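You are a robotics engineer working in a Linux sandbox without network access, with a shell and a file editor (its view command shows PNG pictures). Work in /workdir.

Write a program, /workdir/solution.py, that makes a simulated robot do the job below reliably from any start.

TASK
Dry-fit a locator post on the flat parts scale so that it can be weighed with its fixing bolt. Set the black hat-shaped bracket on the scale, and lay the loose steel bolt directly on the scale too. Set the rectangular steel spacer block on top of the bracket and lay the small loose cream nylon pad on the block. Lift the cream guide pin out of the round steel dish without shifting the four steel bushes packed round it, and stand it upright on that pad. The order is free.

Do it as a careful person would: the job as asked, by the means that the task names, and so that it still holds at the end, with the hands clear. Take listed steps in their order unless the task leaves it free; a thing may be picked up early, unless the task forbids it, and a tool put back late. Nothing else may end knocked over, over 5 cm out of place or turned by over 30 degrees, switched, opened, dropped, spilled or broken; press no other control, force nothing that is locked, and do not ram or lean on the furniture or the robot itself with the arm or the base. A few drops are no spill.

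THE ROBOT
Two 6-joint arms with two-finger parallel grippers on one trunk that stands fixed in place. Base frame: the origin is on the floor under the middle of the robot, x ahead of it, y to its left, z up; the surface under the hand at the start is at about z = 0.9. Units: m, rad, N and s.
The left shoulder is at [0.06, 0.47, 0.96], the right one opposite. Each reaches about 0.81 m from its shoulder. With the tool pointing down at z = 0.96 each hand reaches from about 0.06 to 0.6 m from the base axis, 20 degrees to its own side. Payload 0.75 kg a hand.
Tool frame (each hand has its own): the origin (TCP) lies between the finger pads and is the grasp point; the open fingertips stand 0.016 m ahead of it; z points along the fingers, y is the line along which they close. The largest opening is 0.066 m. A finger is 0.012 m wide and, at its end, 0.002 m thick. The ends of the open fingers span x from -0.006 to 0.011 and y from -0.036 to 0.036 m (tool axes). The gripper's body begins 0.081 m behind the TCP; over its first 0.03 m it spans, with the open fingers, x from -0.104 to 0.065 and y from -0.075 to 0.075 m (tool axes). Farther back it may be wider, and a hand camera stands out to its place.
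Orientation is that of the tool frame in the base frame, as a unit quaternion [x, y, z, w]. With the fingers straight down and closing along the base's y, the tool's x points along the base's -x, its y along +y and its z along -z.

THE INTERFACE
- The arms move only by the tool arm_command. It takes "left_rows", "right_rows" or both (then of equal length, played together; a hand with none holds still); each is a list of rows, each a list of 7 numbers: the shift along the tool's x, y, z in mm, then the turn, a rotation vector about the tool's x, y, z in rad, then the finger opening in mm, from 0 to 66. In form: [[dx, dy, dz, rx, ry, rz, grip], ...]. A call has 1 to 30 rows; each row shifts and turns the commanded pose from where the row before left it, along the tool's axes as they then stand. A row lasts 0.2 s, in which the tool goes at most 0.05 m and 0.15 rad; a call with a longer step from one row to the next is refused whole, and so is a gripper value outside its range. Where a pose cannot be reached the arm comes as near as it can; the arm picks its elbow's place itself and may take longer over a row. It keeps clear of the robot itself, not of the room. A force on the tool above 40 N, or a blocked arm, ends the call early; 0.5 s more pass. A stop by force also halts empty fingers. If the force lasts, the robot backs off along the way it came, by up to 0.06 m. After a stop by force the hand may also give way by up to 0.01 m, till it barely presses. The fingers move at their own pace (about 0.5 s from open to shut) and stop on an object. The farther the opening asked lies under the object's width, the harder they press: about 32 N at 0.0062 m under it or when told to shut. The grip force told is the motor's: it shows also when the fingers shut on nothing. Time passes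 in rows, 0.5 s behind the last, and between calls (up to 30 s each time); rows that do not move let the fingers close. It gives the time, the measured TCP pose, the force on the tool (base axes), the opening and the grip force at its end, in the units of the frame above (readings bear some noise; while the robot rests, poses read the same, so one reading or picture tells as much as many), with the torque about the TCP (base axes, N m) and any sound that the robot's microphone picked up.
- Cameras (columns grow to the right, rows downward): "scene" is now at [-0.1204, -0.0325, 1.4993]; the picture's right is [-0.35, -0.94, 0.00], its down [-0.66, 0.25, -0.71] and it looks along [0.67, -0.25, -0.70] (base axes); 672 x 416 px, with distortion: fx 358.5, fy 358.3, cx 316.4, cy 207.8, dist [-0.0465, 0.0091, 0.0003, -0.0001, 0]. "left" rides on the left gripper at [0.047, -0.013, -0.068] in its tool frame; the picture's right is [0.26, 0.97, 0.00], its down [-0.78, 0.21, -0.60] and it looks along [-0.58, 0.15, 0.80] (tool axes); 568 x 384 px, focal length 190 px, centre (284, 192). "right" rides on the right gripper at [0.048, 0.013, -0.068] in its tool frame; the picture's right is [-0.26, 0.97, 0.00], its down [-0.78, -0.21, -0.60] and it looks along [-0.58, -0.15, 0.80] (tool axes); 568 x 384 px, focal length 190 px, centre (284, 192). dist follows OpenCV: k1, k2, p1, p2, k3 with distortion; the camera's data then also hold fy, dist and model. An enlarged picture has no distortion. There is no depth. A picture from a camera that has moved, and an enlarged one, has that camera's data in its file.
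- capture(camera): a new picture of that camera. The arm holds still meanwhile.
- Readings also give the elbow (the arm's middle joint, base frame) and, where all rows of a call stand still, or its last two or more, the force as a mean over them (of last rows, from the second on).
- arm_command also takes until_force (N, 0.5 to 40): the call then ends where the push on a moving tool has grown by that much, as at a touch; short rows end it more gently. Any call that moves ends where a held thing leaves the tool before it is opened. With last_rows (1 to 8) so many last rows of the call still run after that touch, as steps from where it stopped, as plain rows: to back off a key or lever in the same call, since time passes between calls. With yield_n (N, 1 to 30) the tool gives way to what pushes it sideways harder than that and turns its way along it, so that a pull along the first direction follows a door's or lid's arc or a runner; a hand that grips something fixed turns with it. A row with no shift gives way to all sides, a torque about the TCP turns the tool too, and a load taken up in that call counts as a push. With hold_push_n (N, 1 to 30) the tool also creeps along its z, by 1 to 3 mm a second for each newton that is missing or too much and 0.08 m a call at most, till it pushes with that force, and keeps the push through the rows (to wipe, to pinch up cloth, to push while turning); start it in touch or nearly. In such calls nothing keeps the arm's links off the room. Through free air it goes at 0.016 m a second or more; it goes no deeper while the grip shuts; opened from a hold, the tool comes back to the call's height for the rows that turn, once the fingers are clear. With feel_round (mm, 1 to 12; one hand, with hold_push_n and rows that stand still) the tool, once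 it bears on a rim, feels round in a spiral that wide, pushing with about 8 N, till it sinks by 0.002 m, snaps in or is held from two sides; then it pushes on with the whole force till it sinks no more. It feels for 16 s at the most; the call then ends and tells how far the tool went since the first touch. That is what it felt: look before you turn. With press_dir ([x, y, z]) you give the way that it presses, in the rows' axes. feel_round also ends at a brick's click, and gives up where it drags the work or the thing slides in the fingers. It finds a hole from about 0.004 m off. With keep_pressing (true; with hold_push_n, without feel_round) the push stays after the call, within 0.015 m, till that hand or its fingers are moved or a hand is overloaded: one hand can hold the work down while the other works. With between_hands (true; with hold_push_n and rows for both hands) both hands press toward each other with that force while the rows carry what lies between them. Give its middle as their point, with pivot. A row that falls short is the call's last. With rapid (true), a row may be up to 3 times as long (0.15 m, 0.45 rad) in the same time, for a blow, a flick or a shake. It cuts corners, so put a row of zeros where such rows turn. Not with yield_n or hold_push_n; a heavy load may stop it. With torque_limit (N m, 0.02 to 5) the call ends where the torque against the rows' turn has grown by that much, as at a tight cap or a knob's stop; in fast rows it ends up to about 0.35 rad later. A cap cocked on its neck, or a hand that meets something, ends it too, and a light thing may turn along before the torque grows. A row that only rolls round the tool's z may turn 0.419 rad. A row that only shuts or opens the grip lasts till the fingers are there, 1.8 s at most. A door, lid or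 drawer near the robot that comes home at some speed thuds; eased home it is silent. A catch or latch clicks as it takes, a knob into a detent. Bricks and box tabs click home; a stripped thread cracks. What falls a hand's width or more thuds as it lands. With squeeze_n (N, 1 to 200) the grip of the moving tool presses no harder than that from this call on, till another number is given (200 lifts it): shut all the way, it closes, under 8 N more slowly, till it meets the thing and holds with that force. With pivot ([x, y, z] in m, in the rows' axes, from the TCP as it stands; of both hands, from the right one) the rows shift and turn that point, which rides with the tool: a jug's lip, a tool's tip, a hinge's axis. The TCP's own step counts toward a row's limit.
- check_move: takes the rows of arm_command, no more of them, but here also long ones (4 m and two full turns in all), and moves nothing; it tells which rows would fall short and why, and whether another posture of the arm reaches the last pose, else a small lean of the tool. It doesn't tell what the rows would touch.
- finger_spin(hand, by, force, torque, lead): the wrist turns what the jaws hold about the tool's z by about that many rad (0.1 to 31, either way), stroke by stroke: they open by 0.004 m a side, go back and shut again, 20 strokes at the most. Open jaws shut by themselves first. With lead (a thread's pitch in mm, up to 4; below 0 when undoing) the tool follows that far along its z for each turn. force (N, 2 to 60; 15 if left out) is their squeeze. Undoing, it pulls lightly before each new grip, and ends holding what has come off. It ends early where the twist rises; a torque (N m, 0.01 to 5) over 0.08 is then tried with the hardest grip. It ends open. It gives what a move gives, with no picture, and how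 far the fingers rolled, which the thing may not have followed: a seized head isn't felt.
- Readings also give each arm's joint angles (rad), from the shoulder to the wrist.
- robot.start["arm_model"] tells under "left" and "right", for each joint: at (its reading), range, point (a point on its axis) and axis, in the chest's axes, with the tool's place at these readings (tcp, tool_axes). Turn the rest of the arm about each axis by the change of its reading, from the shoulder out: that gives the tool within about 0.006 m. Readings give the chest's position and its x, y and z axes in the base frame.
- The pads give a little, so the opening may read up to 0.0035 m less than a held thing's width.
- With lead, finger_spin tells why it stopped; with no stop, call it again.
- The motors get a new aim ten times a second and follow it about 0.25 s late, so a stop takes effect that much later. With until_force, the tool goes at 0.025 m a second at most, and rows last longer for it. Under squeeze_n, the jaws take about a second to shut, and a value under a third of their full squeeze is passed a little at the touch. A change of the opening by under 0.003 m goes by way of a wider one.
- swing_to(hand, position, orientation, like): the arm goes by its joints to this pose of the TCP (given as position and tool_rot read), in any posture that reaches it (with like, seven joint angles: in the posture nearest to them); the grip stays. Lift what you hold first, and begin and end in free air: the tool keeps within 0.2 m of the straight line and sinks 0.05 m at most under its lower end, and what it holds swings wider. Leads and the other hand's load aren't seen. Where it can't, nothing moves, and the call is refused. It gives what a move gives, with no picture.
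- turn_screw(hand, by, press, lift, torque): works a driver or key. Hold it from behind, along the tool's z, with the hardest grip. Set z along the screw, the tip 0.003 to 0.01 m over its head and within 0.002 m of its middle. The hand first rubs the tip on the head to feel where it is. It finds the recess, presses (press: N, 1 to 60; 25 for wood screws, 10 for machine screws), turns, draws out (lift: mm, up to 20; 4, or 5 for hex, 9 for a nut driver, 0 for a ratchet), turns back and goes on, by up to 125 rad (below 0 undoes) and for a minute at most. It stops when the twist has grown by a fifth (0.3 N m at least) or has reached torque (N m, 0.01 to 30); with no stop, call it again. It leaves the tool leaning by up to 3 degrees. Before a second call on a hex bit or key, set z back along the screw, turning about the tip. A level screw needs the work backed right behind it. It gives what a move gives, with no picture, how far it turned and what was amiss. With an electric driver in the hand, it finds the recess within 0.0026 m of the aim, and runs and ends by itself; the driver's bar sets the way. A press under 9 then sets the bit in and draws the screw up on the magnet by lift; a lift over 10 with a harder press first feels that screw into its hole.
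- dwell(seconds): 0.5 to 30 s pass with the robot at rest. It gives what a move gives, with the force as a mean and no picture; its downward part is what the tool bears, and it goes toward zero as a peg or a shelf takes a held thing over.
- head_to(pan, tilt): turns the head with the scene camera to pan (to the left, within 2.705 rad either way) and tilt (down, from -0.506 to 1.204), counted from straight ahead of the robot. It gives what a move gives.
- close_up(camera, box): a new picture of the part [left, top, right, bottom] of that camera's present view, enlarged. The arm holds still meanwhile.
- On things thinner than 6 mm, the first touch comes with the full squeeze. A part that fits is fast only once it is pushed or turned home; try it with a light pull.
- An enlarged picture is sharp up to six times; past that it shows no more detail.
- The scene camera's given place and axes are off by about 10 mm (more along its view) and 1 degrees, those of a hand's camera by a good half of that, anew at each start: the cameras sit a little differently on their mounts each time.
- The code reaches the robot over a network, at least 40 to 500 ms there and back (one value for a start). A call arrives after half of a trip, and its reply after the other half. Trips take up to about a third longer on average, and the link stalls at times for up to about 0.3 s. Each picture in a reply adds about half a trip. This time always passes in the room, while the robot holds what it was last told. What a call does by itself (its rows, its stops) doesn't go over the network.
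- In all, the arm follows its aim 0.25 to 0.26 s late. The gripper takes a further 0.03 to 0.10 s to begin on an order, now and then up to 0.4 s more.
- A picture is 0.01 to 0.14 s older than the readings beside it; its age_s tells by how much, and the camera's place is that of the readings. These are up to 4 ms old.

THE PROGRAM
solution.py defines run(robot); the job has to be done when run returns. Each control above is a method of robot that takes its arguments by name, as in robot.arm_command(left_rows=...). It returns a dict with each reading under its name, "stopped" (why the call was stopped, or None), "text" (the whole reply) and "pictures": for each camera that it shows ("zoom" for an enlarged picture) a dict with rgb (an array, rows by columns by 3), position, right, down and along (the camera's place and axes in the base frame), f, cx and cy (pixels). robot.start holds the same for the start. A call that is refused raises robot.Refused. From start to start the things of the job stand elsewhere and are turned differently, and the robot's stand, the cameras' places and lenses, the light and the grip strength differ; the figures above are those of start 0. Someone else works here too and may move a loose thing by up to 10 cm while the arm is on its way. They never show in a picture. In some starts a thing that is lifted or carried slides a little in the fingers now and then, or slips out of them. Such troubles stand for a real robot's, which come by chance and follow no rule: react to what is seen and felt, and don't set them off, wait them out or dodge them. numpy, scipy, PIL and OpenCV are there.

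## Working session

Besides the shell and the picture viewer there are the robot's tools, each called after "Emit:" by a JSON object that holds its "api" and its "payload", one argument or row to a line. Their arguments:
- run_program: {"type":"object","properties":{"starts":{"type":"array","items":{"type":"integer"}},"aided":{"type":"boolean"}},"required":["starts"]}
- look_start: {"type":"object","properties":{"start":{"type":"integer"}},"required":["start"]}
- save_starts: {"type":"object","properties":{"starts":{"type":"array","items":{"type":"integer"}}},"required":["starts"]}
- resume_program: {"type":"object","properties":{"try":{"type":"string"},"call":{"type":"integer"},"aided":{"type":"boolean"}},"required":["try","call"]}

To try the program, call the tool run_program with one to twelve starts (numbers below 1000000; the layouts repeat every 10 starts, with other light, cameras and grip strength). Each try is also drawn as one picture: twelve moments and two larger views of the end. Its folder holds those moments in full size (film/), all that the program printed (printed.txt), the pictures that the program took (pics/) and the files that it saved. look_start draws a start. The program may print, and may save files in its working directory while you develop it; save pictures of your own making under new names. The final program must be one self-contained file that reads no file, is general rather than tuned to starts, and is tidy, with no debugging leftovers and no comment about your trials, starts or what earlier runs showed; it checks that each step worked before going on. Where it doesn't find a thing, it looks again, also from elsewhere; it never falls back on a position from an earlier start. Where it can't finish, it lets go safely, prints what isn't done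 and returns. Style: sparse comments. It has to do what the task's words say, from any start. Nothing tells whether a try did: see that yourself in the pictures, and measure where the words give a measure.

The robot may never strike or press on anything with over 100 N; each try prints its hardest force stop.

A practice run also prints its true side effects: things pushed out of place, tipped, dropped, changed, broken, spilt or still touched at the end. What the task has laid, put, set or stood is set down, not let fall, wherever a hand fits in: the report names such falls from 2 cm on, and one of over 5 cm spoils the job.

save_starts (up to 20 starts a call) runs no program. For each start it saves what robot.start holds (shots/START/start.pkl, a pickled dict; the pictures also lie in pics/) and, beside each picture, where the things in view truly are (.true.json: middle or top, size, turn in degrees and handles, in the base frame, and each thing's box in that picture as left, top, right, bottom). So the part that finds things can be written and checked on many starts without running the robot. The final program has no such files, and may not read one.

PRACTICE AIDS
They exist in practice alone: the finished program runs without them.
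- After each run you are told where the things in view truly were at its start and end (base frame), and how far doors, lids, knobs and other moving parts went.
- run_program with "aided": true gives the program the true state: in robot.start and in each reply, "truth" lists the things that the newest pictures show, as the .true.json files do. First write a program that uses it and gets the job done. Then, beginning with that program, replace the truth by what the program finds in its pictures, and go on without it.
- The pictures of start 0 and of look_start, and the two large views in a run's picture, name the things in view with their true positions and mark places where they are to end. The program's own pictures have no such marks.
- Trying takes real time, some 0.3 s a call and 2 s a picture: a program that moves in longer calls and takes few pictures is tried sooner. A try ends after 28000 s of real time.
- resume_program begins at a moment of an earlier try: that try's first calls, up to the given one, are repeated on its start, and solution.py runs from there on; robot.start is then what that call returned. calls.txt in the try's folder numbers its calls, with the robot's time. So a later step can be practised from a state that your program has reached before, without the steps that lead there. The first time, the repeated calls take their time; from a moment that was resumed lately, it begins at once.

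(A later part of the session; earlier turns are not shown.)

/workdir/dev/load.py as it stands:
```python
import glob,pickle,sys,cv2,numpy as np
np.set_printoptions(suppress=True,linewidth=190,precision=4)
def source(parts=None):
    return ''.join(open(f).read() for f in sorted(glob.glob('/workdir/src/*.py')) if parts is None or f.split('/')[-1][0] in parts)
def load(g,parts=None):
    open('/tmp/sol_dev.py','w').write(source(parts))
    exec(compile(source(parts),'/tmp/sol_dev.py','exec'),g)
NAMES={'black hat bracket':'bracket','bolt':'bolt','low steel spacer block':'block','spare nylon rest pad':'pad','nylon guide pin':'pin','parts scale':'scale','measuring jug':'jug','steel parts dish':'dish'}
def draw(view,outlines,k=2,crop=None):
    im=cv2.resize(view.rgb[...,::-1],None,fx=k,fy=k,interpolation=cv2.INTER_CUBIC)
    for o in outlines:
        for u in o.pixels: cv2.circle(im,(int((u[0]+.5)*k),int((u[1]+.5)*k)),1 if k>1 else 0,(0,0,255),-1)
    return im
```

```bash
cd /workdir; cut -c1-210 runs/008_start0/trace.txt | head -190
```

```text
[7] see head  scale 0.89
[7] see head  scale 0.89
[7] see head  dish 0.83
[7] see head  dish 0.83
[8] see head  dish 0.94 pin 0.90[-5.3 15.1  0.3]
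[8] see head  post 0.86
[9] see head  post 0.79
[9] see head  bracket 0.84[ 2.8 12.9 -0. ]
[10] see head  bracket 0.88[ 3.2 12.6 -0. ]
[10] see head  pad 0.79[ 2.8 16.3  0. ]
[11] see head  pad 0.91[ 2.3 16.5 -0. ]
[11] see head  block 0.59[ 0.8 14.5 -0. ]
[12] see head  block 0.80[ 0.5 14.4 -0. ]
[12] see head  bolt 0.58[ 2.6 11.5 -0.5]
[13] see head  bolt 0.90[ 3.8 11.9 -0.5]
[13] see head  scale 0.90 dish 0.84 pin 0.86[-3.9 14.   0.3] post 0.84 bracket 0.86[ 2.6 11.8 -0. ] pad 0.80[ 1.9 15.3 -0. ] block 0.66[ 0.3 13.9 -0. ] bolt 0.59[ 3.6 11.6 -0.5]
[13] see head  scale 0.92 dish 0.90 pin 0.85[-4.4 14.9  0.4] pad 0.83[ 2.2 16.5 -0. ] block 0.61[ 0.4 14.9 -0. ]
[13] see head  scale 1.00 post 0.87 bracket 0.87[ 3.1 12.7 -0. ] pad 0.80[ 2.4 16.6 -0. ] block 0.67[ 0.6 15.  -0. ] bolt 0.51[ 4.3 12.5 -0.5]
[13] plan bracket right cost 0.2 (0.1) w 0.044 [ 375.1 -274.1  925.9] pitch 22 yaw -251 -> [436.2 -45.4 943.9] pitch 22 yaw 1
[14] drive right 388mm miss [ 1.8  0.9 -8.4] q [ 0.1 17.2  2.8 -4.  -0.1  5.8] F [11.4 13.3  6.8]
[15] eye True [97.3 99. ] [ 2.9  1.   2.1 -0.9 -0.3 -4.4]
[15] see right  scale 0.87 dish 0.60 post 0.85 bracket 0.98[2.  1.9 0. ] pad 0.88[ 1.7  4.3 -0. ] block 0.93[ 0.3  3.4 -0. ] | tool moved [ 0.8 -3.1 -2.4][-1.9  0.5 -1.8]
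[16] drive right 4mm miss [ 1.   0.8 -2.8] q [-0.6 11.1 -6.8  0.2  6.2 -5.8] F [-11.  -12.8  -9.3]
[17] see right  scale 0.89 bracket 0.88[-0.5 -0.9  0.1] pad 0.77[-0.6  0.9 -0. ] block 0.87[-1.8  0.3 -0. ] bolt 0.46[-0.2 -1.  -0.5] | tool moved [-2.5 -2.2  1.6][-0.1 -0.1 -0.3]
[18] fingers (np.float64(0.066),) 0.0659 0.0
[19] drive right 156mm miss [ 0.  -1.2 -0.7] q [-3.1 -0.6  3.2  0.1 -0.9 -2.8] F [ 1.7 -0.4  6.1]
[20] see right  scale 0.98 dish 0.63 pin 0.70[-3.7  1.3  0.4] bracket 0.95[-3.2  0.6  0.1] pad 0.97[-2.3  1.3 -0. ] block 0.79[-3.2  1.1  0. ] | tool moved [ 1.2  0.5 -1.4][-0.6  0.1 -0.1]
[21] drive right 47mm miss [-0.2  0.2 -1. ] q [ 1.9  1.3  1.4 -2.1 -2.3  6.5] F [ 0.8 -1.3  6.8]
[22] see right  scale 0.70 dish 0.62 pin 0.61[-3.9  1.2  0.5] bracket 0.95[-3.6  0.4  0.2] pad 0.98[-2.4  1.2 -0. ] block 0.80[-3.3  1.   0. ] | tool moved [-0.1 -0.1 -0.2][ 0.1  0.  -0. ]
[23] drive right 34mm miss [-0.4 -0.1 -0.7] q [-1.5  0.3  3.2  4.  -1.7 -4.7] F [ 0.9 -0.8  6. ]
[24] see right  scale 0.95 dish 0.64 pin 0.59[-3.7  1.1  0.4] bracket 0.95[-3.8  0.4  0.2] pad 0.87[-2.3  1.1 -0. ] | tool moved [ 0.1  0.  -0.4][-0. -0. -0.]
[25] drive right 22mm miss [ 0.  -1.1  0.7] q [-5.9 -1.3  0.7  5.4  4.1 -9.7] F [ 1.4 -0.8  6.2]
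[26] see right  scale 0.93 dish 0.77 pin 0.78[-3.7  1.1  0.4] bracket 0.92[-3.8  0.4  0.3] | tool moved [ 0.1 -0.  -0.1][ 0.1 -0.  -0. ]
[27] fingers (0.0,) 0.0433 31.9
[28] see right  scale 0.98 dish 0.80 pin 0.46[-3.7  1.   0.4] bracket 0.95[-3.5  0.4  0.3] inhand[-0.5  0.1 -0.1][-0.1  0.1  0.1] | tool moved [ 0.1  0.  -0.1][-0. -0. -0.]
[29] drive right 40mm miss [-0.7  0.  -3.7] q [ 3.4  8.3  1.2 -5.7 -0.5  7.5] F [ 2.1  1.4 -9.5]
[30] see right  scale 0.92 dish 0.63 pin 0.67[-3.7  0.9  0.4] bracket 0.90[-4.  -0.1  0.5] inhand[-0.  -0.   0.2][-0.1  0.3  0.1] pad 0.83[-2.5  0.9 -0. ] block 0.76[-3.3  0.7  0. ] | tool moved [-0.3 -0.1 -0.3
[30] plan bracket right cost 0.2 (0.1) w 0.044 [ 368.1 -286.8  962. ] pitch 21 yaw -251 -> [433.6 -59.2 943.4] pitch 23 yaw 0
[31] drive right 236mm miss [-3.9  3.   1.1] q [ 5.8 -4.2  2.5  9.2 -2.1 -6.1] F [1.6 2.  5.1]
[32] see right  scale 0.92 dish 0.88 bracket 0.89[-3.3 -0.5  0.9] inhand[ 0.1 -0.  -0.1][ 0.  -0.3 -0. ] block 0.83[-4.   0.5  0. ] | tool moved [-0.9  0.7  0.1][-0. -0.  0.]
[33] drive right 19mm miss [-0.3  0.9 -0.1] q [ 0.5  3.4 -6.3  3.3  4.5 -0.4] F [0.7 1.1 4.6]
[34] see right  scale 0.86 bracket 0.92[-3.7 -0.5 -0.1] inhand[ 0. -0.  0.][0.1 0.  0. ] block 0.86[-3.9  0.5  0. ] | tool moved [ 0.  -0.1 -0. ][-0.   0.   0.1]
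[35] drive right 9mm miss [0.9 1.4 2.2] q [ -1.2   5.8 -18.4   5.9  12.7  -7.2] F [0.6 1.9 7.6]
[36] see right  scale 0.92 bracket 0.89[-4.  -0.   0.4] inhand[ 0. -0.  0.][0.1 0.  0. ] block 0.89[-3.8  0.5  0. ] | tool moved [-0.1  0.1 -0. ][-0.  -0.1  0.1]
[37] fingers (np.float64(0.066),) 0.0659 0.0
[38] drive right 59mm miss [-0.5  0.9  3.2] q [ 2.5 -2.  -6.1 -2.4  4.2  8.2] F [ 1.5  1.3 -8. ]
[39] see right  scale 0.93 dish 0.94 bracket 0.94[-4.2 -0.6  0.1] block 0.82[-4.4  0.2 -0. ] | tool moved [-0.6  0.5  0.1][-0.1  0.  -0.2]
[39] plan bolt right cost 2.1 (0.4) w 0.0096 [ 335.6 -406.7  917.7] pitch 32 yaw -72 -> [406.3  -0.3 935.6] pitch 32 yaw 0
[40] fingers (np.float64(0.031599999999999996),) 0.032 0.0
[41] drive right 351mm miss [ 1.8  1.1 -1.3] q [ 0.6  7.2 -2.3 -1.9 -5.1 -3.3] F [10.4  8.6  0.7]
[42] see right  bolt 0.62[-3.9 -0.3 -0.5] | tool moved [-0.2 -0.1 -0. ][0.  0.1 0.1]
[43] drive right 49mm miss [ 2.1  0.7 -0.5] q [-4.4  6.2 -6.3  2.9 -3.6 -8.6] F [-0.4  1.   6.5]
[44] see right  bolt 0.70[-4.3 -0.5 -0.6] | tool moved [0.5 0.2 0.4][-0.  -0.  -0.1]
[45] drive right 34mm miss [-0.8  0.6 -1. ] q [3.5 2.6 1.5 0.3 0.9 7.4] F [-0.7  1.2  6.9]
[46] see right  bolt 0.65[-4.4 -1.2 -0.6] | tool moved [0.2 0.2 0.1][-0. -0. -0.]
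[47] drive right 22mm miss [-0.   0.4 -0.1] q [ 1.2  2.1 -1.9  0.6  2.4  1.9] F [1.  3.9 8.7]
[48] see right  bolt 0.77[-4.4 -1.5 -0.6] | tool moved [0. 0. 0.][-0. -0. -0.]
[49] fingers (0.0,) 0.0082 31.9
[50] see right  bolt 0.91[-4.4 -1.1 -0.1] inhand[-0.4  0.1 -0.7][0.1 0.2 0.3] | tool moved [-0. -0. -0.][-0. -0. -0.]
[51] drive right 40mm miss [-0.1  0.3 -1.7] q [-2.7  5.7 -1.8  6.3 -0.6 -6.9] F [  2.7  -0.2 -10.2]
[52] see right  bolt 0.86[-4.2 -2.3  0. ] inhand[-0.3 -0.1  1.1][-0.  -1.7 -0. ] | tool moved [0. 0. 0.][0. 0. 0.]
[52] plan bolt right cost 1.9 (0.4) w 0.0096 [ 335.5 -406.9  954.9] pitch 32 yaw -72 -> [405.7  -0.4 935.3] pitch 31 yaw 0
[54] drive right 414mm miss [0.2 0.1 4.8] q [-1.  -4.5 -7.8  3.7  6.5  1.3] F [2.3 2.7 4.9]
[55] see right  scale 0.98 dish 0.91 pin 1.00[-3.9  0.2  0.4] bracket 0.88[-3.7 -0.9  0.2] block 0.79[-3.8 -0.  -0.1] bolt 0.86[-4.1 -0.8  0.3] inhand[-0.1  0.  -1.1][ 0.  -0.9 -0.1] | tool moved [ 0.2  0.1 -0.
[56] drive right 21mm miss [-1.1  0.7 -0.7] q [ 1.2 -1.5  4.2  2.9 -4.5  4. ] F [-0.8 -0.1  4.4]
[57] see right  scale 0.99 dish 1.00 pin 0.92[-4.1  0.2  0.5] bracket 0.91[-3.7 -0.8  0.1] bolt 0.81[-3.8 -0.8  0.6] inhand[-0.1  0.2 -0.7][-0.1 -0.9 -0. ] | tool moved [ 0.2 -0.  -0.7][-0.3  0.1  0.1]
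[58] drive right 9mm miss [0.2 1.1 2.1] q [  3.3  -1.8  -0.5 -10.2  -2.5   2.3] F [ 5.8 14.6 12.1]
[59] see right  scale 0.96 pin 0.28[-4.   0.2  0.5] bracket 0.91[-3.6 -0.8  0.1] bolt 0.81[-5.  -0.9 -0. ] inhand[ 0.7  0.1 -0.1][ 0.   0.6 -0. ] | tool moved [-0.2  0.2  0. ][ 0. -0. -0.]
[60] fingers (np.float64(0.031599999999999996),) 0.0308 0.2
[61] drive right 58mm miss [ 0.7 -1.6  6.7] q [-2.7 -8.7 -6.5  2.5  9.1  0.7] F [ 2.3  3.4 -8. ]
[62] see right  scale 0.92 dish 0.93 pin 0.80[-3.9  0.1  0.5] bracket 0.88[-3.5  0.1  0.1] block 0.71[-3.5 -0.  -0.1] bolt 0.76[-4.4 -0.1 -0.4] | tool moved [ 0.2  0.4 -0.3][ 0.2 -0.2 -0.2]
[62] plan block right cost 0.1 (0.1) w 0.03 [ 482.2 -183.4  919.1] pitch 22 yaw -242 -> [438.5 -62.6 959.4] pitch 22 yaw -270
[63] fingers (np.float64(0.052),) 0.0523 0.0
[65] drive right 215mm miss [ 1.1 -2.2  1.5] q [ -1.   -0.7  -6.9 -10.6   5.2   7.1] F [24.  11.   6.1]
[66] see right  scale 0.93 dish 0.63 pin 0.78[-4.3 -0.3  0.5] bracket 0.82[-4.  -0.3  0.1] block 0.92[-3.6 -0.5 -0.1] bolt 0.70[-4.9 -0.5 -0.4] | tool moved [ 0.4 -0.5  1.1][-0.2  0.  -0. ]
[67] drive right 54mm miss [-0.6 -2.  -0.4] q [-0.8 -0.5  0.4 -6.7  6.6 -0.6] F [2.9 0.  6.5]
[68] see right  scale 0.91 dish 0.61 pin 0.74[-4.4 -0.4  0.5] bracket 0.74[-4.2 -0.5  0.1] block 0.96[-3.7 -0.3 -0.1] bolt 0.79[-5.1 -0.7 -0.4] | tool moved [ 0.5 -0.3  0.2][-0.1  0.   0.1]
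[69] drive right 35mm miss [-0.8  0.4  0. ] q [ 1.1 -4.6  8.   1.5 -7.  -2.2] F [2.  1.4 6.3]
[70] see right  scale 0.86 dish 0.64 pin 0.67[-4.3 -0.4  0.5] bracket 0.74[-4.2 -0.5  0.2] block 0.87[-3.9 -0.1 -0.1] bolt 0.49[-5.  -0.7 -0.4] | tool moved [ 0.1  0.2 -0.1][ 0.  -0.  -0.1]
[71] drive right 23mm miss [-0.1  0.4 -0.4] q [-1.2  0.5  1.8  5.8 -1.7 -3.5] F [2.6 0.9 6.3]
[72] see right  scale 0.93 dish 0.89 pin 0.68[-4.3 -0.4  0.5] bracket 0.75[-4.1 -0.5  0.2] block 0.81[-4.   0.3  0.1] bolt 0.89[-5.  -0.7 -0.4] | tool moved [ 0.2 -0.1 -0.2][ 0.1 -0.  -0. ]
[73] fingers (0.0,) 0.0293 32.1
[74] see right  scale 0.92 dish 0.86 pin 0.91[-4.3 -0.4  0.5] bracket 0.76[-4.1 -0.5  0.1] block 0.91[-3.9 -2.2  1.2] inhand[ 0.7  0.4 -1.9][0.1 0.5 0.8] bolt 0.79[-5.  -0.7 -0.4] | tool moved [-0.  -0.1 -0. ][
[75] drive right 40mm miss [ 0.4 -1.3 -2.8] q [  2.8  -0.8   6.8 -14.5  -8.8  -0.2] F [ 1.7  1.4 -9.8]
[76] see right  scale 0.91 dish 0.66 pin 0.76[-4.4 -0.5  0.5] bracket 0.73[-4.2 -0.5  0.1] block 0.93[-3.5 -2.7  1.8] inhand[ 0.3  0.1 -0.2][-0.1  0.2  0.1] bolt 0.68[-5.  -0.8 -0.4] | tool moved [ 0.4 -0.4  0.
[76] plan block right cost 0.1 (0.1) w 0.03 [ 483.7 -185.   954.9] pitch 21 yaw -242 -> [435.8 -60.  956.2] pitch 23 yaw 1
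[78] drive right 134mm miss [-2.6  1.1 -1.5] q [ 2.2  1.1  0.5  8.8  3.5 -3.7] F [1.7 1.7 4.9]
[79] see right  scale 1.00 dish 0.72 bracket 0.97[-4.2 -0.9  0.2] block 0.86[-5.7  0.3  0.9] inhand[ 0.1 -0.1  0.2][-0.  -1.8  0.1] bolt 0.86[-4.9 -1.  -0.4] | tool moved [-0.3  0.8  0.2][-0.2 -0.1  0.1]
[80] drive right 15mm miss [-0.6  0.1 -2.8] q [0.4 4.4 0.6 1.9 1.  0.1] F [-5.1 -4.5  0.8]
[81] see right  scale 0.95 bracket 0.94[-4.3 -0.9  0.3] block 0.92[-5.7 -0.2  0.9] inhand[-0.  -0.   0.1][-0.  -0.1  0.1] bolt 0.92[-4.9 -1.  -0.4] | tool moved [-0.2 -0.1 -0. ][0. 0. 0.]
[82] drive right 4mm miss [-0.5 -0.2 -1.6] q [-0.5  0.3  3.9  2.9 -2.1  3.4] F [ 0.   2.5 -9.6]
[83] see right  scale 0.95 bracket 0.95[-4.4 -1.   0.4] block 0.88[-5.5 -0.   0.9] inhand[ 0.  -0.   0.1][0.1 0.2 0. ] bolt 0.86[-4.8 -1.  -0.4] | tool moved [-0.   0.1 -0.1][ 0.1 -0.  -0. ]
[84] drive right 8mm miss [ 0.4 -0.   2.6] q [-2.9 -5.  -0.3  7.  -1.8 -2.8] F [16.9 20.1  1. ]
[85] see right  scale 0.96 bracket 0.98[-4.4 -1.   0.5] block 0.86[-4.8  0.1  1.4] inhand[-0.2 -0.   0.1][-0.1 -0.5  0.1] bolt 0.80[-4.8 -1.  -0.4] | tool moved [ 0.2 -0.   0. ][ 0. -0.  0.]
[86] fingers (np.float64(0.052),) 0.0523 0.0
[87] drive right 59mm miss [ 0.2 -0.2  3.2] q [-1.3 -6.2  0.9  2.  -2.9  1.9] F [ 1.5  0.5 -8. ]
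[88] see right  scale 0.98 dish 0.95 pin 0.47[-4.  -0.6  0.5] bracket 0.98[-4.3 -1.1  0.5] block 0.87[-4.3 -0.6  0.6] bolt 0.68[-4.6 -1.1 -0.4] | tool moved [-0.3 -0.   0.4][-0.1 -0.  -0.2]
[88] plan pad right cost 2.0 (2.0) w 0.06 [ 577.2 -253.1  919.1] pitch 22 yaw 19 -> [438.7 -64.3 975.8] pitch 22 yaw 89
[89] fingers (0.066,) 0.0659 0.0
[90] drive right 242mm miss [ 0.  -0.4 -1. ] q [ 0.9  0.4  2.2 -5.  -1.2  0.7] F [23.5 10.5  5.2]
[91] see right  scale 0.87 post 0.90 pad 0.89[-2.7 -0.7 -0.1] | tool moved [ 0.5  0.9 -0.2][-0.2 -0.3 -0.3]
[92] drive right 48mm miss [1.4 0.3 3.3] q [ -1.    2.7 -15.2   1.8  11.3   2.6] F [1.1 1.6 6.5]
[93] see right  scale 0.94 post 0.79 pad 0.96[-3.1 -0.6 -0.1] | tool moved [0.4 0.5 0.5][-0.1 -0.  -0.1]
[94] drive right 39mm miss [ 0.1 -0.7  0.4] q [-1.8 -1.7  1.7  1.8 -1.2 -2. ] F [0.7 1.2 6.9]
[95] see right  scale 0.84 post 0.71 pad 0.95[-3.4 -0.3 -0.1] | tool moved [0.2 0.  0.1][-0.1  0.1 -0. ]
[96] drive right 1mm miss [ 0.5 -0.6 -1.2] q [-1.5  3.1 -1.6  0.2  0.5 -7.4] F [13.3  4.6 -2.4]
[97] see right  scale 0.93 post 0.75 pad 0.98[-3.5 -0.4 -0. ] | tool moved [-0.1  0.  -0.2][-0.1  0.1  0. ]
[98] drive right 22mm miss [-0.7  1.7 -0.3] q [ 3.7  2.  -3.4 -1.6  4.6  4.8] F [-0.9 -0.5  5. ]
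[99] see right  pad 0.95[-3.6 -0.4 -0. ] | tool moved [ 0.   0.  -0.1][-0.   0.1 -0. ]
[100] fingers (0.0,) 0.0589 32.6
[101] see right  pad 0.97[-3.3 -0.2 -0.1] inhand[-0.8 -0.1  0.3][-0.4 -0.7 -0.2] | tool moved [-0.  0.  0.][-0.  0. -0.]
[102] drive right 40mm miss [ 0.3  0.1 -1. ] q [ 0.4  4.  -4.4 -1.3  4.  -1. ] F [ 2.   0.9 -9.2]
[103] see right  scale 0.98 post 0.96 pad 0.94[-2.7 -0.3  0.2] inhand[ 0.1  0.  -0.2][0.  0.1 0. ] | tool moved [0.6 0.  0.2][-0.1 -0.1 -0.1]
[103] plan pad right cost 2.0 (2.0) w 0.06 [ 577.5 -250.5  957. ] pitch 22 yaw 19 -> [438.1 -63.8 974.4] pitch 21 yaw 89
[104] drive right 241mm miss [-0.7 -0.9  2.1] q [-0.8 -4.7  1.3  1.   3.5  0.2] F [-16.1 -14.9  -6.5]
[105] see right  scale 0.86 dish 0.84 pin 0.89[-4.1  0.1  0.4] bracket 0.90[-4.4 -0.3  0.4] pad 0.93[-4.2  0.6  0.5] inhand[-0.1  0.1  0.2][ 0.1 -0.3  0.1] block 0.90[-4.2  0.1  0.6] | tool moved [-0.2  0.5  0.
[106] drive right 19mm miss [-0.8  0.2 -4.4] q [ 1.4  1.9 10.6  0.1 -8.8 -3.1] F [-6.4 -5.9  1.2]
[107] see right  scale 0.91 dish 0.83 pin 0.92[-4.2  0.   0.4] bracket 0.89[-4.4 -0.4  0.4] pad 0.91[-4.3  0.5 -0. ] inhand[ 0.1  0.  -0.2][ 0.1  0.1 -0.1] block 0.91[-4.4 -0.4  0.6] | tool moved [ 0.4 -0.2 -0.
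[108] drive right 5mm miss [ 0.6 -0.3  2.1] q [-1.4 -3.7  0.4  1.2 -1.9 -1.2] F [ 7.1  6.  -6.1]
[109] see right  scale 0.94 dish 0.79 pin 0.96[-4.2  0.   0.4] bracket 0.86[-4.4 -0.4  0.3] pad 0.93[-4.3  0.4 -0. ] inhand[-0.   0.   0.1][0. 0. 0.] block 0.87[-4.5 -0.4  0.7] | tool moved [-0.1  0.2 -0.3][-0.
[110] drive right 12mm miss [1.6 0.7 1.1] q [-2.  -0.3 -0.8  4.5 -6.9 -1.4] F [2.6 1.7 7. ]
[111] see right  scale 0.83 dish 0.77 pin 0.93[-4.2  0.   0.4] bracket 0.90[-4.4 -0.4  0.3] pad 0.95[-4.4 -0.   0.2] inhand[-0.  0. -0.][ 0.  -0.1  0.1] block 0.94[-4.5 -0.5  0.7] | tool moved [ 0.1 -0.1  0.2][
[112] fingers (0.066,) 0.0659 0.0
[113] drive right 59mm miss [ 0.5 -0.2  1.5] q [ 1.4 -0.5 -5.  -6.8  2.1  4.7] F [ 0.4  2.1 -7.6]
[114] see right  scale 0.93 dish 0.90 pin 0.79[-4.2  0.1  0.4] bracket 0.94[-4.4 -0.4  0.3] pad 0.85[-4.3 -0.1  0.7] bolt 0.84[-5.  -0.4 -0.5] | tool moved [-0.2  0.2  0.4][-0.1 -0.   0. ]
[114] plan pin right cost 1.2 (1.1) w 0.036 [461.2 145.7 992.6] pitch 58 yaw 60 -> [ 437.9  -65.2 1048.9] pitch 58 yaw 75
[114] plan pin left cost 0.2 (0.2) w 0.036 [462.6 154.3 993.6] pitch 46 yaw -75 -> [ 437.1  -56.5 1049.9] pitch 46 yaw -60
[115] drive right 516mm miss [ 6.6 -0.  -3.2] q [ 4.9 21.5 -0.   3.8 -6.9 -0.9] F [8.5 0.5 9.6]
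[116] drive left 392mm miss [ 0.  -0.1 -5.9] q [-2.3 10.9  0.1  5.6  7.4  1.9] F [ 13.7 -17.4   8.6]
[117] eye True [100.   92.9] [ 1.6  0.7 -6.5 -1.8  2.   8.4]
[117] see left  scale 0.85 dish 0.92 pin 0.92[-0.5 -2.5  0.5] post 0.78 bracket 0.72[-1.9 -2.7  0.3] pad 0.87[-1.8 -2.4  0.7] block 0.22[-2.  -2.8  0.7] bolt 0.52[-2.1 -2.5 -0.5] | tool moved [-4.  -2.6  4. ][-
[118] drive left 10mm miss [ 0.5 -0.1  1.2] q [ 0.5  0.9 -5.5  0.5  1.7 -1.5] F [ 14.6 -20.   11.2]
[119] see left  scale 0.88 dish 0.86 pin 0.88[ 0.3 -3.1  0.5] bracket 0.88[-1.4 -3.2  0.3] pad 0.78[-1.2 -2.8  0.7] bolt 0.77[-1.5 -3.  -0.5] | tool moved [-0.4 -1.5 -0.5][-0.2  0.3 -0. ]
[120] fingers (np.float64(0.057999999999999996),) 0.0581 0.1
[121] drive left 136mm miss [ 1.9  0.9 -4.2] q [ 1.1  9.4 -3.9  8.4  2.8 -5.8] F [16.3 -7.2  4.8]
[122] see left  scale 0.86 dish 0.89 pin 0.78[ 0.4 -3.6  0.6] post 0.84 bracket 0.68[-1.5 -3.   0.3] pad 0.98[-1.3 -2.6  0.7] block 0.82[-1.5 -3.   0.7] bolt 0.65[-1.7 -2.8 -0.5] | tool moved [ 0.7  1.1 -3.3][ 
[123] drive left 43mm miss [ 1.   2.1 -7. ] q [ 3.   6.4 10.8  1.7 -8.3  2.4] F [ 2.2 -0.1  6.6]
[124] see left  scale 0.67 dish 0.87 pin 0.83[ 0.4 -3.2  0.7] post 0.81 bracket 0.77[-1.5 -3.   0.3] pad 0.98[-1.3 -2.6  0.7] block 0.85[-1.5 -3.   0.7] bolt 0.63[-1.6 -2.8 -0.5] | tool moved [ 0.   0.3 -0.6][-
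[125] drive left 27mm miss [-0.1  0.4 -2. ] q [ 0.2  1.8  3.3  0.1 -2.2 -5.5] F [2.  0.4 5.9]
[126] see left  scale 0.66 dish 0.86 pin 0.81[ 0.3 -2.8  0.7] bracket 0.66[-1.4 -3.   0.3] pad 0.91[-1.3 -2.7  0.7] block 0.72[-1.4 -3.1  0.7] bolt 0.63[-1.6 -2.8 -0.5] | tool moved [-0.2 -0.3 -0.1][-0. -0. -0.
[127] drive left 20mm miss [-0.2  0.2 -1.3] q [ 2.1  3.8 -1.1 -3.9  6.   6.7] F [0.5 1.1 5.4]
[128] see left  scale 0.58 dish 0.93 pin 0.83[ 0.5 -3.   0.7] bracket 0.66[-1.3 -3.1  0.3] pad 0.90[-1.2 -2.8  0.7] bolt 0.78[-1.4 -2.9 -0.5] | tool moved [-0.1 -0.3 -0.4][-0.1 -0.  -0.1]
[129] drive left 2mm miss [ 2.8 -1.1  2.3] q [-1.8  0.6 -6.5  1.7 -9.8 -0.2] F [ 8.8 -2.9 -4.5]
[130] see left  scale 0.63 dish 0.89 pin 0.86[ 0.6 -3.1  0.6] bracket 0.67[-1.3 -3.2  0.3] pad 0.95[-1.1 -2.8  0.7] bolt 0.68[-1.4 -3.  -0.5] | tool moved [0.2 0.1 0.1][-0. -0. -0.]
[131] drive left 4mm miss [-0.7 -1.3 -2. ] q [-1.6  4.9 -0.3 -4.4  1.4  4.5] F [-2.  -1.   2.4]
[132] see left  scale 0.61 dish 0.92 pin 0.90[ 0.6 -3.2  0.6] bracket 0.68[-1.2 -3.2  0.2] pad 0.90[-1.1 -2.9  0.7] bolt 0.80[-1.3 -3.  -0.5] | tool moved [-0.1 -0.2 -0.4][-0.  0. -0.]
[133] drive left 3mm miss [-0.9 -0.  -2.4] q [-0.7  3.2  1.2  2.1  2.6 -2.9] F [ 9.8 -5.9 -3.7]
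[134] see left  scale 0.63 dish 0.92 pin 0.92[ 0.6 -3.4  0.6] bracket 0.64[-1.2 -3.2  0.2] pad 0.94[-1.  -2.9  0.7] bolt 0.72[-1.2 -3.  -0.5] | tool moved [0.1 0.1 0.2][ 0. -0. -0.]
[135] drive left 1mm miss [0.8 0.2 1.9] q [ 1.  -3.   0.3 -3.6 -3.6 -5.2] F [ 1.9 -0.3 -7.6]
[136] see left  scale 0.63 dish 0.90 pin 0.83[ 0.7 -3.4  0.6] bracket 0.63[-1.2 -3.2  0.2] pad 0.88[-1.  -2.9  0.7] bolt 0.66[-1.2 -3.  -0.5] | tool moved [-0.1  0.  -0. ][-0. -0.  0.]
[137] drive left 3mm miss [0.3 0.1 1.9] q [ 0.6 -0.9 -5.5  4.1  5.4 -8.9] F [-12.    4.6  -0.9]
[138] fingers (0.0, 4) 0.0347 2.8
[139] fingers (0.0,) 0.0339 28.8
[140] see left  scale 0.59 dish 0.91 pin 0.88[ 0.3 -3.   0.4] inhand[ 0.8 -0.1 -0.2][ 0.1 -0.1 -0.1] bracket 0.70[-1.2 -3.2  0.2] bolt 0.80[-1.2 -3.  -0.6] | tool moved [-0.  -0.1 -0.1][-0. -0.  0.]
[141] drive left 40mm miss [ 1.3  0.4 -1.5] q [ 1.7  6.1 -5.9  3.9  4.1  0.7] F [ 1.9 -1.  -9.7]
[142] see left  scale 0.72 dish 0.92 pin 0.91[ 1.1 -3.3  0.7] inhand[ 0.1 -0.1 -0.2][ 0.1 -0.3 -0. ] bracket 0.71[-1.1 -3.3  0.2] pad 0.99[-0.9 -3.   0.7] block 0.82[-1.1 -3.4  0.7] bolt 0.57[-1.1 -3.1 -0.6] | 
[142] plan pin left cost 0.2 (0.2) w 0.036 [ 468.6  150.8 1035.6] pitch 45 yaw -76 -> [ 441.2  -60.3 1052.6] pitch 46 yaw -61
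[143] drive left 214mm miss [-0.7 -0.  -1.2] q [  2.3   4.7  -7.4 -11.6  11.8  12.9] F [-16.3  21.5 -10.2]
[144] see left  scale 0.80 pin 0.98[-1.  -3.7 -0.3] inhand[0.2 0.1 0.6][ 0.1  0.  -0.1] pad 0.61[-1.  -2.8  0.6] | tool moved [0.4 0.5 0.4][ 0.  -0.1  0.2]
[145] drive left 17mm miss [-1.6 -1.8  1.7] q [-3.3  2.7 -9.8 -0.8  6.4  0.8] F [ 19.9 -24.    5.2]
[146] see left  scale 0.87 pin 0.94[-0.9 -3.3 -0. ] inhand[0.1 0.  0.3][ 0.  -0.1 -0. ] pad 0.82[-1.1 -2.9  0.6] | tool moved [-0.1  0.   0.3][-0.1 -0.1  0.1]
[147] drive left 4mm miss [1.3 0.6 3.3] q [ 2.8 -3.3 -1.5 -3.1 -3.2 -1.8] F [ 14.3 -19.5   2.8]
[148] see left  scale 0.83 pin 0.94[-1.2 -3.6 -0.7] inhand[0.  0.  0.2][ 0.1  0.  -0.1] pad 0.83[-1.  -3.   0.5] | tool moved [-0.1  0.1  0. ][-0. -0.  0.]
[149] drive left 4mm miss [-0.2 -0.6 -2.6] q [-1.1  1.7  5.3  0.3 -6.  -2.1] F [-6.8 10.2 -2.7]
[150] see left  scale 0.86 pin 0.94[-0.6 -3.3 -0. ] inhand[0. 0. 0.][ 0.1 -0.  -0.1] pad 0.82[-0.9 -3.   0.5] | tool moved [-0.1 -0.2 -0.2][-0.  0.  0.]
[151] drive left 3mm miss [-2.2 -0.6  0.2] q [-1.4 -0.1 -2.5 -6.7  7.8  8.1] F [ 1.5 -4.  -7.8]
[152] see left  scale 0.86 pin 0.95[-1.3 -3.8 -0.7] inhand[-0.  -0.  -0.1][ 0. -0. -0.] pad 0.82[-1.  -3.1  0.5] | tool moved [0.1 0.1 0.1][ 0.  -0.1  0. ]
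[153] drive left 3mm miss [0.5 1.7 1.8] q [ 0.5 -2.4 -3.7  8.1  8.8 -1.5] F [-0.9 -0.1 -9.7]
[154] see left  scale 0.84 pin 0.91[-0.4 -3.6 -0. ] inhand[ 0. -0. -0.][-0. -0.  0.] pad 0.86[-0.8 -3.2  0.4] | tool moved [-0.1  0.  -0. ][ 0. -0.  0.]
[155] drive left 12mm miss [ 0.2 -0.   4.8] q [ 1.5 -3.3 -6.8 -5.5  3.1  7.3] F [ 11.7 -16.7   1.5]
[156] see left  scale 0.82 pin 0.93[-0.6 -3.7 -0.7] inhand[ 0.1 -0.   0.1][ 0.  -0.1 -0. ] pad 0.82[-0.8 -3.2  0.4] | tool moved [ 0.  -0.3 -0. ][-0.  0.  0.]
[157] fingers (np.float64(0.057999999999999996),) 0.0577 0.0
[158] drive left 55mm miss [-0.   1.   5.5] q [-0.6 -7.6 -1.5  5.8 -1.2 -6.8] F [ 0.6 -0.1 -6.8]
[159] see left  scale 0.76 pin 0.95[-0.2 -4.5  0.6] post 0.80 pad 0.82[-0.8 -3.1  0.4] | tool moved [0.2 0.2 0.1][ 0.1 -0.1 -0.1]
[160] drive left 528mm miss [ 4.4 -1.1 -2.7] q [  3.3  10.2   3.1  -5.6 -11.4   8.4] F [ 8.6 -2.4  9.3]
```

```bash
cd /workdir; cat dev/e6.py; cat dev/t14.py; cat runs/009_start0/printed.txt | head -80; python3 dev/t13.py runs/008_start0 | head -8
```

```text
def run(robot):
    np.set_printoptions(suppress=True,linewidth=200,precision=1)
    A=Arm(robot,'right'); T=pose((0.47,-0.2,1.05),tool_axes(0.5,0.6)); q0=A.joints(T)
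    def show(tag,r):
        A.note(r); P=A.pose(A.q)
        print(tag,1000*(P[:3,3]-T[:3,3]),1000*(A.q-q0),np.array(r['right_ft_force']),100*np.array(r['right_ft_torque']))
    def rows(*D): return robot.arm_command(right_rows=[[*map(float,T[:3,:3].T@d),0,0,0,66] for d in D])
    def sw(T): return robot.swing_to(hand='right',position=T[:3,3].tolist(),orientation=Rotation.from_matrix(T[:3,:3]).as_quat().tolist())
    sw(shifted(T,.04*UP)); show('swing',sw(T))
    for i in range(3): show('dwell',robot.dwell(seconds=1))
    for i in range(4): show('zero ',rows(*[np.zeros(3)]*3))
    for i in range(6):
        rows(*[10*UP]*4); show('rep  ',rows(*[-5*UP]*8))
    for i in range(4):
        show('rep1 ',rows(*[10*UP]*4,*[-5*UP]*8))
    for i in range(4):
        rows(*[10*UP]*4); show('reps ',sw(T))
    for i in range(12): show(f'-{i+1:2d}  ',rows(-UP))
import sys; sys.path.insert(0,'dev')
from load import *
load(globals(),'abcd')
np.set_printoptions(precision=0)
d=sys.argv[1]
L=pickle.load(open(d+'/log.pkl','rb'))
class R: start=L[0][2]
A={s:Arm(R,s) for s in('left','right')}; cmd={}
out=[]
for i,(n,k,r) in enumerate(L):
    if n=='swing_to': s=k['hand']; cmd[s]=pose(k['position'],Rotation.from_quat(k['orientation']).as_matrix())
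    elif n=='arm_command':
        s='left' if 'left_rows' in k else 'right'
        for w in k[s+'_rows']: cmd[s]=cmd[s]@twist(np.r_[np.array(w[:3])/1000,w[3:6]])
    else: continue
    a=A[s]; a.note(r); q=a.q; T=a.pose(q)
    J=np.array([np.r_[a.pose(q+e)[:3,3]-T[:3,3],rotvec(a.pose(q+e)[:3,:3]@T[:3,:3].T)] for e in 1e-5*np.eye(6)])/1e-5
    tau=J@np.r_[r[s+'_ft_force'],r[s+'_ft_torque']]
    out.append((i,s,a.joints(cmd[s])-q,tau,J,q))
E=np.array([o[2] for o in out]); Tq=np.array([o[3] for o in out]); res=[]
Q=np.array([o[5] for o in out]); u=1.375-Q[:,1]; l=u-Q[:,2]+.196
for j in range(6):
    M=np.c_[Tq[:,j],np.ones(len(E))]
    if j in (1,2): M=np.c_[M,np.cos(u),np.cos(l)]
    c=np.linalg.lstsq(M,E[:,j],rcond=None)[0]; res.append(E[:,j]-M@c); print(j,(1000*c).round(1),round(1000*res[-1].std(),1))
res=np.array(res).T
for o,r in list(zip(out,res))[:62]: print(o[0],o[1][0],1000*r,(100*o[3]).round(),' '.join(f'{x:.1f}' for x in 1000*(r@o[4])))
swing [-0.9  0.8 -0.8] [ 2.8  2.9 -3.6 -1.   7.9  1.8] [1.2 1.  6.8] [-14.  29.  -2.]
dwell [-0.8  0.6 -2.3] [ 2.3  3.4  0.7 -0.9  3.   1.5] [-0.2  0.9  5.1] [-9. 30.  1.]
dwell [-0.8  0.4 -2.9] [ 1.9  3.6  2.3 -0.8  1.8  1.7] [-0.9 -0.8  4.3] [-4. 25. -1.]
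dwell [-0.8  0.3 -3.4] [ 1.7  3.7  3.9 -0.8  0.1  1.6] [-0.7 -0.6  4.7] [-6. 21. -1.]
zero  [-1.   0.1 -3.8] [ 1.5  2.9  6.2 -0.8 -1.4  1.6] [-1.6 -1.3  3.7] [-3. 20.  2.]
zero  [-1.   0.1 -4.1] [ 2.1  4.3  4.6 -2.6  1.4  2.9] [-2.  -1.3  3.1] [-5. 17.  4.]
zero  [-0.8  0.3 -4.3] [ 2.3  5.3  4.  -2.7  1.   3.1] [-1.8 -1.2  2.3] [-3. 16. -2.]
zero  [-0.8  0.3 -4.6] [ 2.3  5.4  4.8 -2.8  0.   3.2] [-2.4 -1.6  1.8] [-1. 18.  2.]
rep   [-0.8 -0.3 -3.4] [ 0.9  4.6  1.2 -1.3  6.   2.9] [3.  2.1 6.4] [-16.  31.   2.]
rep   [-0.5  0.2 -3.1] [ 0.7  5.   0.5  1.1  3.9 -0.4] [1.5 2.3 5.9] [-10.  33.   2.]
rep   [-0.5  0.3 -2.5] [ 1.5  6.2 -3.9 -0.6  9.6  0.8] [3.1 2.  6. ] [-11.  33.   0.]
rep   [-0.8 -0.2 -3.9] [ 0.9  6.2 -0.  -0.3  8.   2.8] [3.5 2.2 5.7] [-13.  35.   3.]
rep   [-0.6 -0.3 -3.5] [ 0.6  5.2  0.8 -1.1  5.8  2.5] [3.5 1.4 5.2] [-10.  31.  -3.]
rep   [-1.3 -0.3 -4.3] [ 2.4  5.2  2.4 -3.9  7.5  5.9] [3.5 2.5 5.6] [-14.  34.   1.]
rep1  [-1.1 -0.3 -3.5] [ 2.1  5.4 -0.5 -3.5 10.2  5.2] [5.  2.6 5.5] [-12.  34.   0.]
rep1  [-1.6 -1.2 -5. ] [ 0.2  5.1  3.3 -0.5 10.6  2.7] [5.9 2.5 4.9] [-14.  34.   4.]
rep1  [-1.6 -0.2 -3.2] [ 1.1  4.7 -1.2  2.1 12.7 -2.3] [4.6 4.  5.2] [-12.  36.  -3.]
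rep1  [-1.1 -0.1 -2. ] [ 2.5  5.1 -5.2 -3.4 15.1  5.2] [4.4 2.4 6.1] [-10.  34.  -1.]
reps  [-0.6  0.3 -2.3] [ 1.3  4.5 -1.5  0.   6.4  2.6] [2.6 2.  5.3] [-9. 28. -1.]
reps  [-0.7  0.4 -2.5] [ 1.4  4.6 -1.   0.7  5.8  0.3] [1.7 1.7 5.9] [-8. 32.  2.]
reps  [-0.6  0.2 -3. ] [ 0.8  4.7  0.6  1.   4.1 -0.2] [1.6 2.  6. ] [-9. 30. -2.]
reps  [-0.6  0.4 -2.7] [ 2.2  5.3 -1.4 -2.3  6.3  2.4] [2.6 1.3 6.5] [-7. 31. -6.]
- 1   [-1.1  0.3 -5.4] [ 2.7  5.   8.  -3.3 -2.8  4.2] [2.6 2.  5.5] [-17.  36.  -1.]
- 2   [-0.9  0.1 -6.4] [ 1.   5.3 11.2  0.  -7.1  1.3] [2.  1.5 6.4] [-18.  30.  -1.]
- 3   [-1.  -0.  -6.8] [ 1.9  5.4 12.2 -3.1 -7.4  3.6] [1.8 1.  6.5] [-17.  34.  -3.]
- 4   [-0.8  0.  -7.5] [ 1.6  6.3 13.5 -3.  -9.5  3.5] [2.5 1.  6. ] [-13.  30.  -2.]
- 5   [-1.1  0.  -8.3] [  2.1   5.9  16.7  -3.6 -12.3   4.4] [1.5 1.5 6.2] [-14.  34.  -2.]
- 6   [-1.  -0.2 -9.4] [  1.5   6.4  19.8  -3.4 -15.9   4. ] [2.1 1.1 5.4] [-14.  29.  -4.]
- 7   [ -1.3  -0.2 -10. ] [  2.    5.9  22.4  -3.9 -18.    4.9] [1.9 1.  6.2] [-13.  29.   0.]
- 8   [ -1.4  -0.6 -12.2] [  1.5   6.   29.7  -5.  -25.6   7.6] [3.1 1.7 6.2] [-16.  38.  -8.]
- 9   [ -1.1  -0.4 -12.5] [  1.9   6.5  30.8  -6.4 -28.9   8.8] [3.2 0.4 6.4] [-11.  32.  -2.]
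-10   [ -1.3  -0.6 -13.9] [  1.4   7.3  33.9  -5.3 -31.    8. ] [3.  1.7 6.1] [-17.  29.  -2.]
-11   [ -1.2  -0.6 -14.3] [  1.6   6.9  36.4  -6.7 -34.8   9.1] [1.8 3.1 5.7] [-18.  27.  -4.]
-12   [ -1.3  -0.6 -15.7] [  1.4   8.3  38.7  -5.8 -36.7   8.7] [2.9 1.5 5.3] [-16.  30.   0.]
0 35 [0.2 2.7] res 1.9
1 47 [-20.9 -19.1   7.6 -12.6  17.4   1.2  -0.1   8.1] res 6.3
2 52 [ 7.1  2.4 -9.4  7.2  3.8  3.2  2.4 -5.1] res 4.7
3 42 [-2.5  3.9] res 4.5
4 52 [ -2.  -10.8   3.5   2.3] res 3.8
5 48 [0.9 4.2] res 4.3
29
[[ 1.   -0.02 -0.24 -0.19 -0.28  0.61]
```

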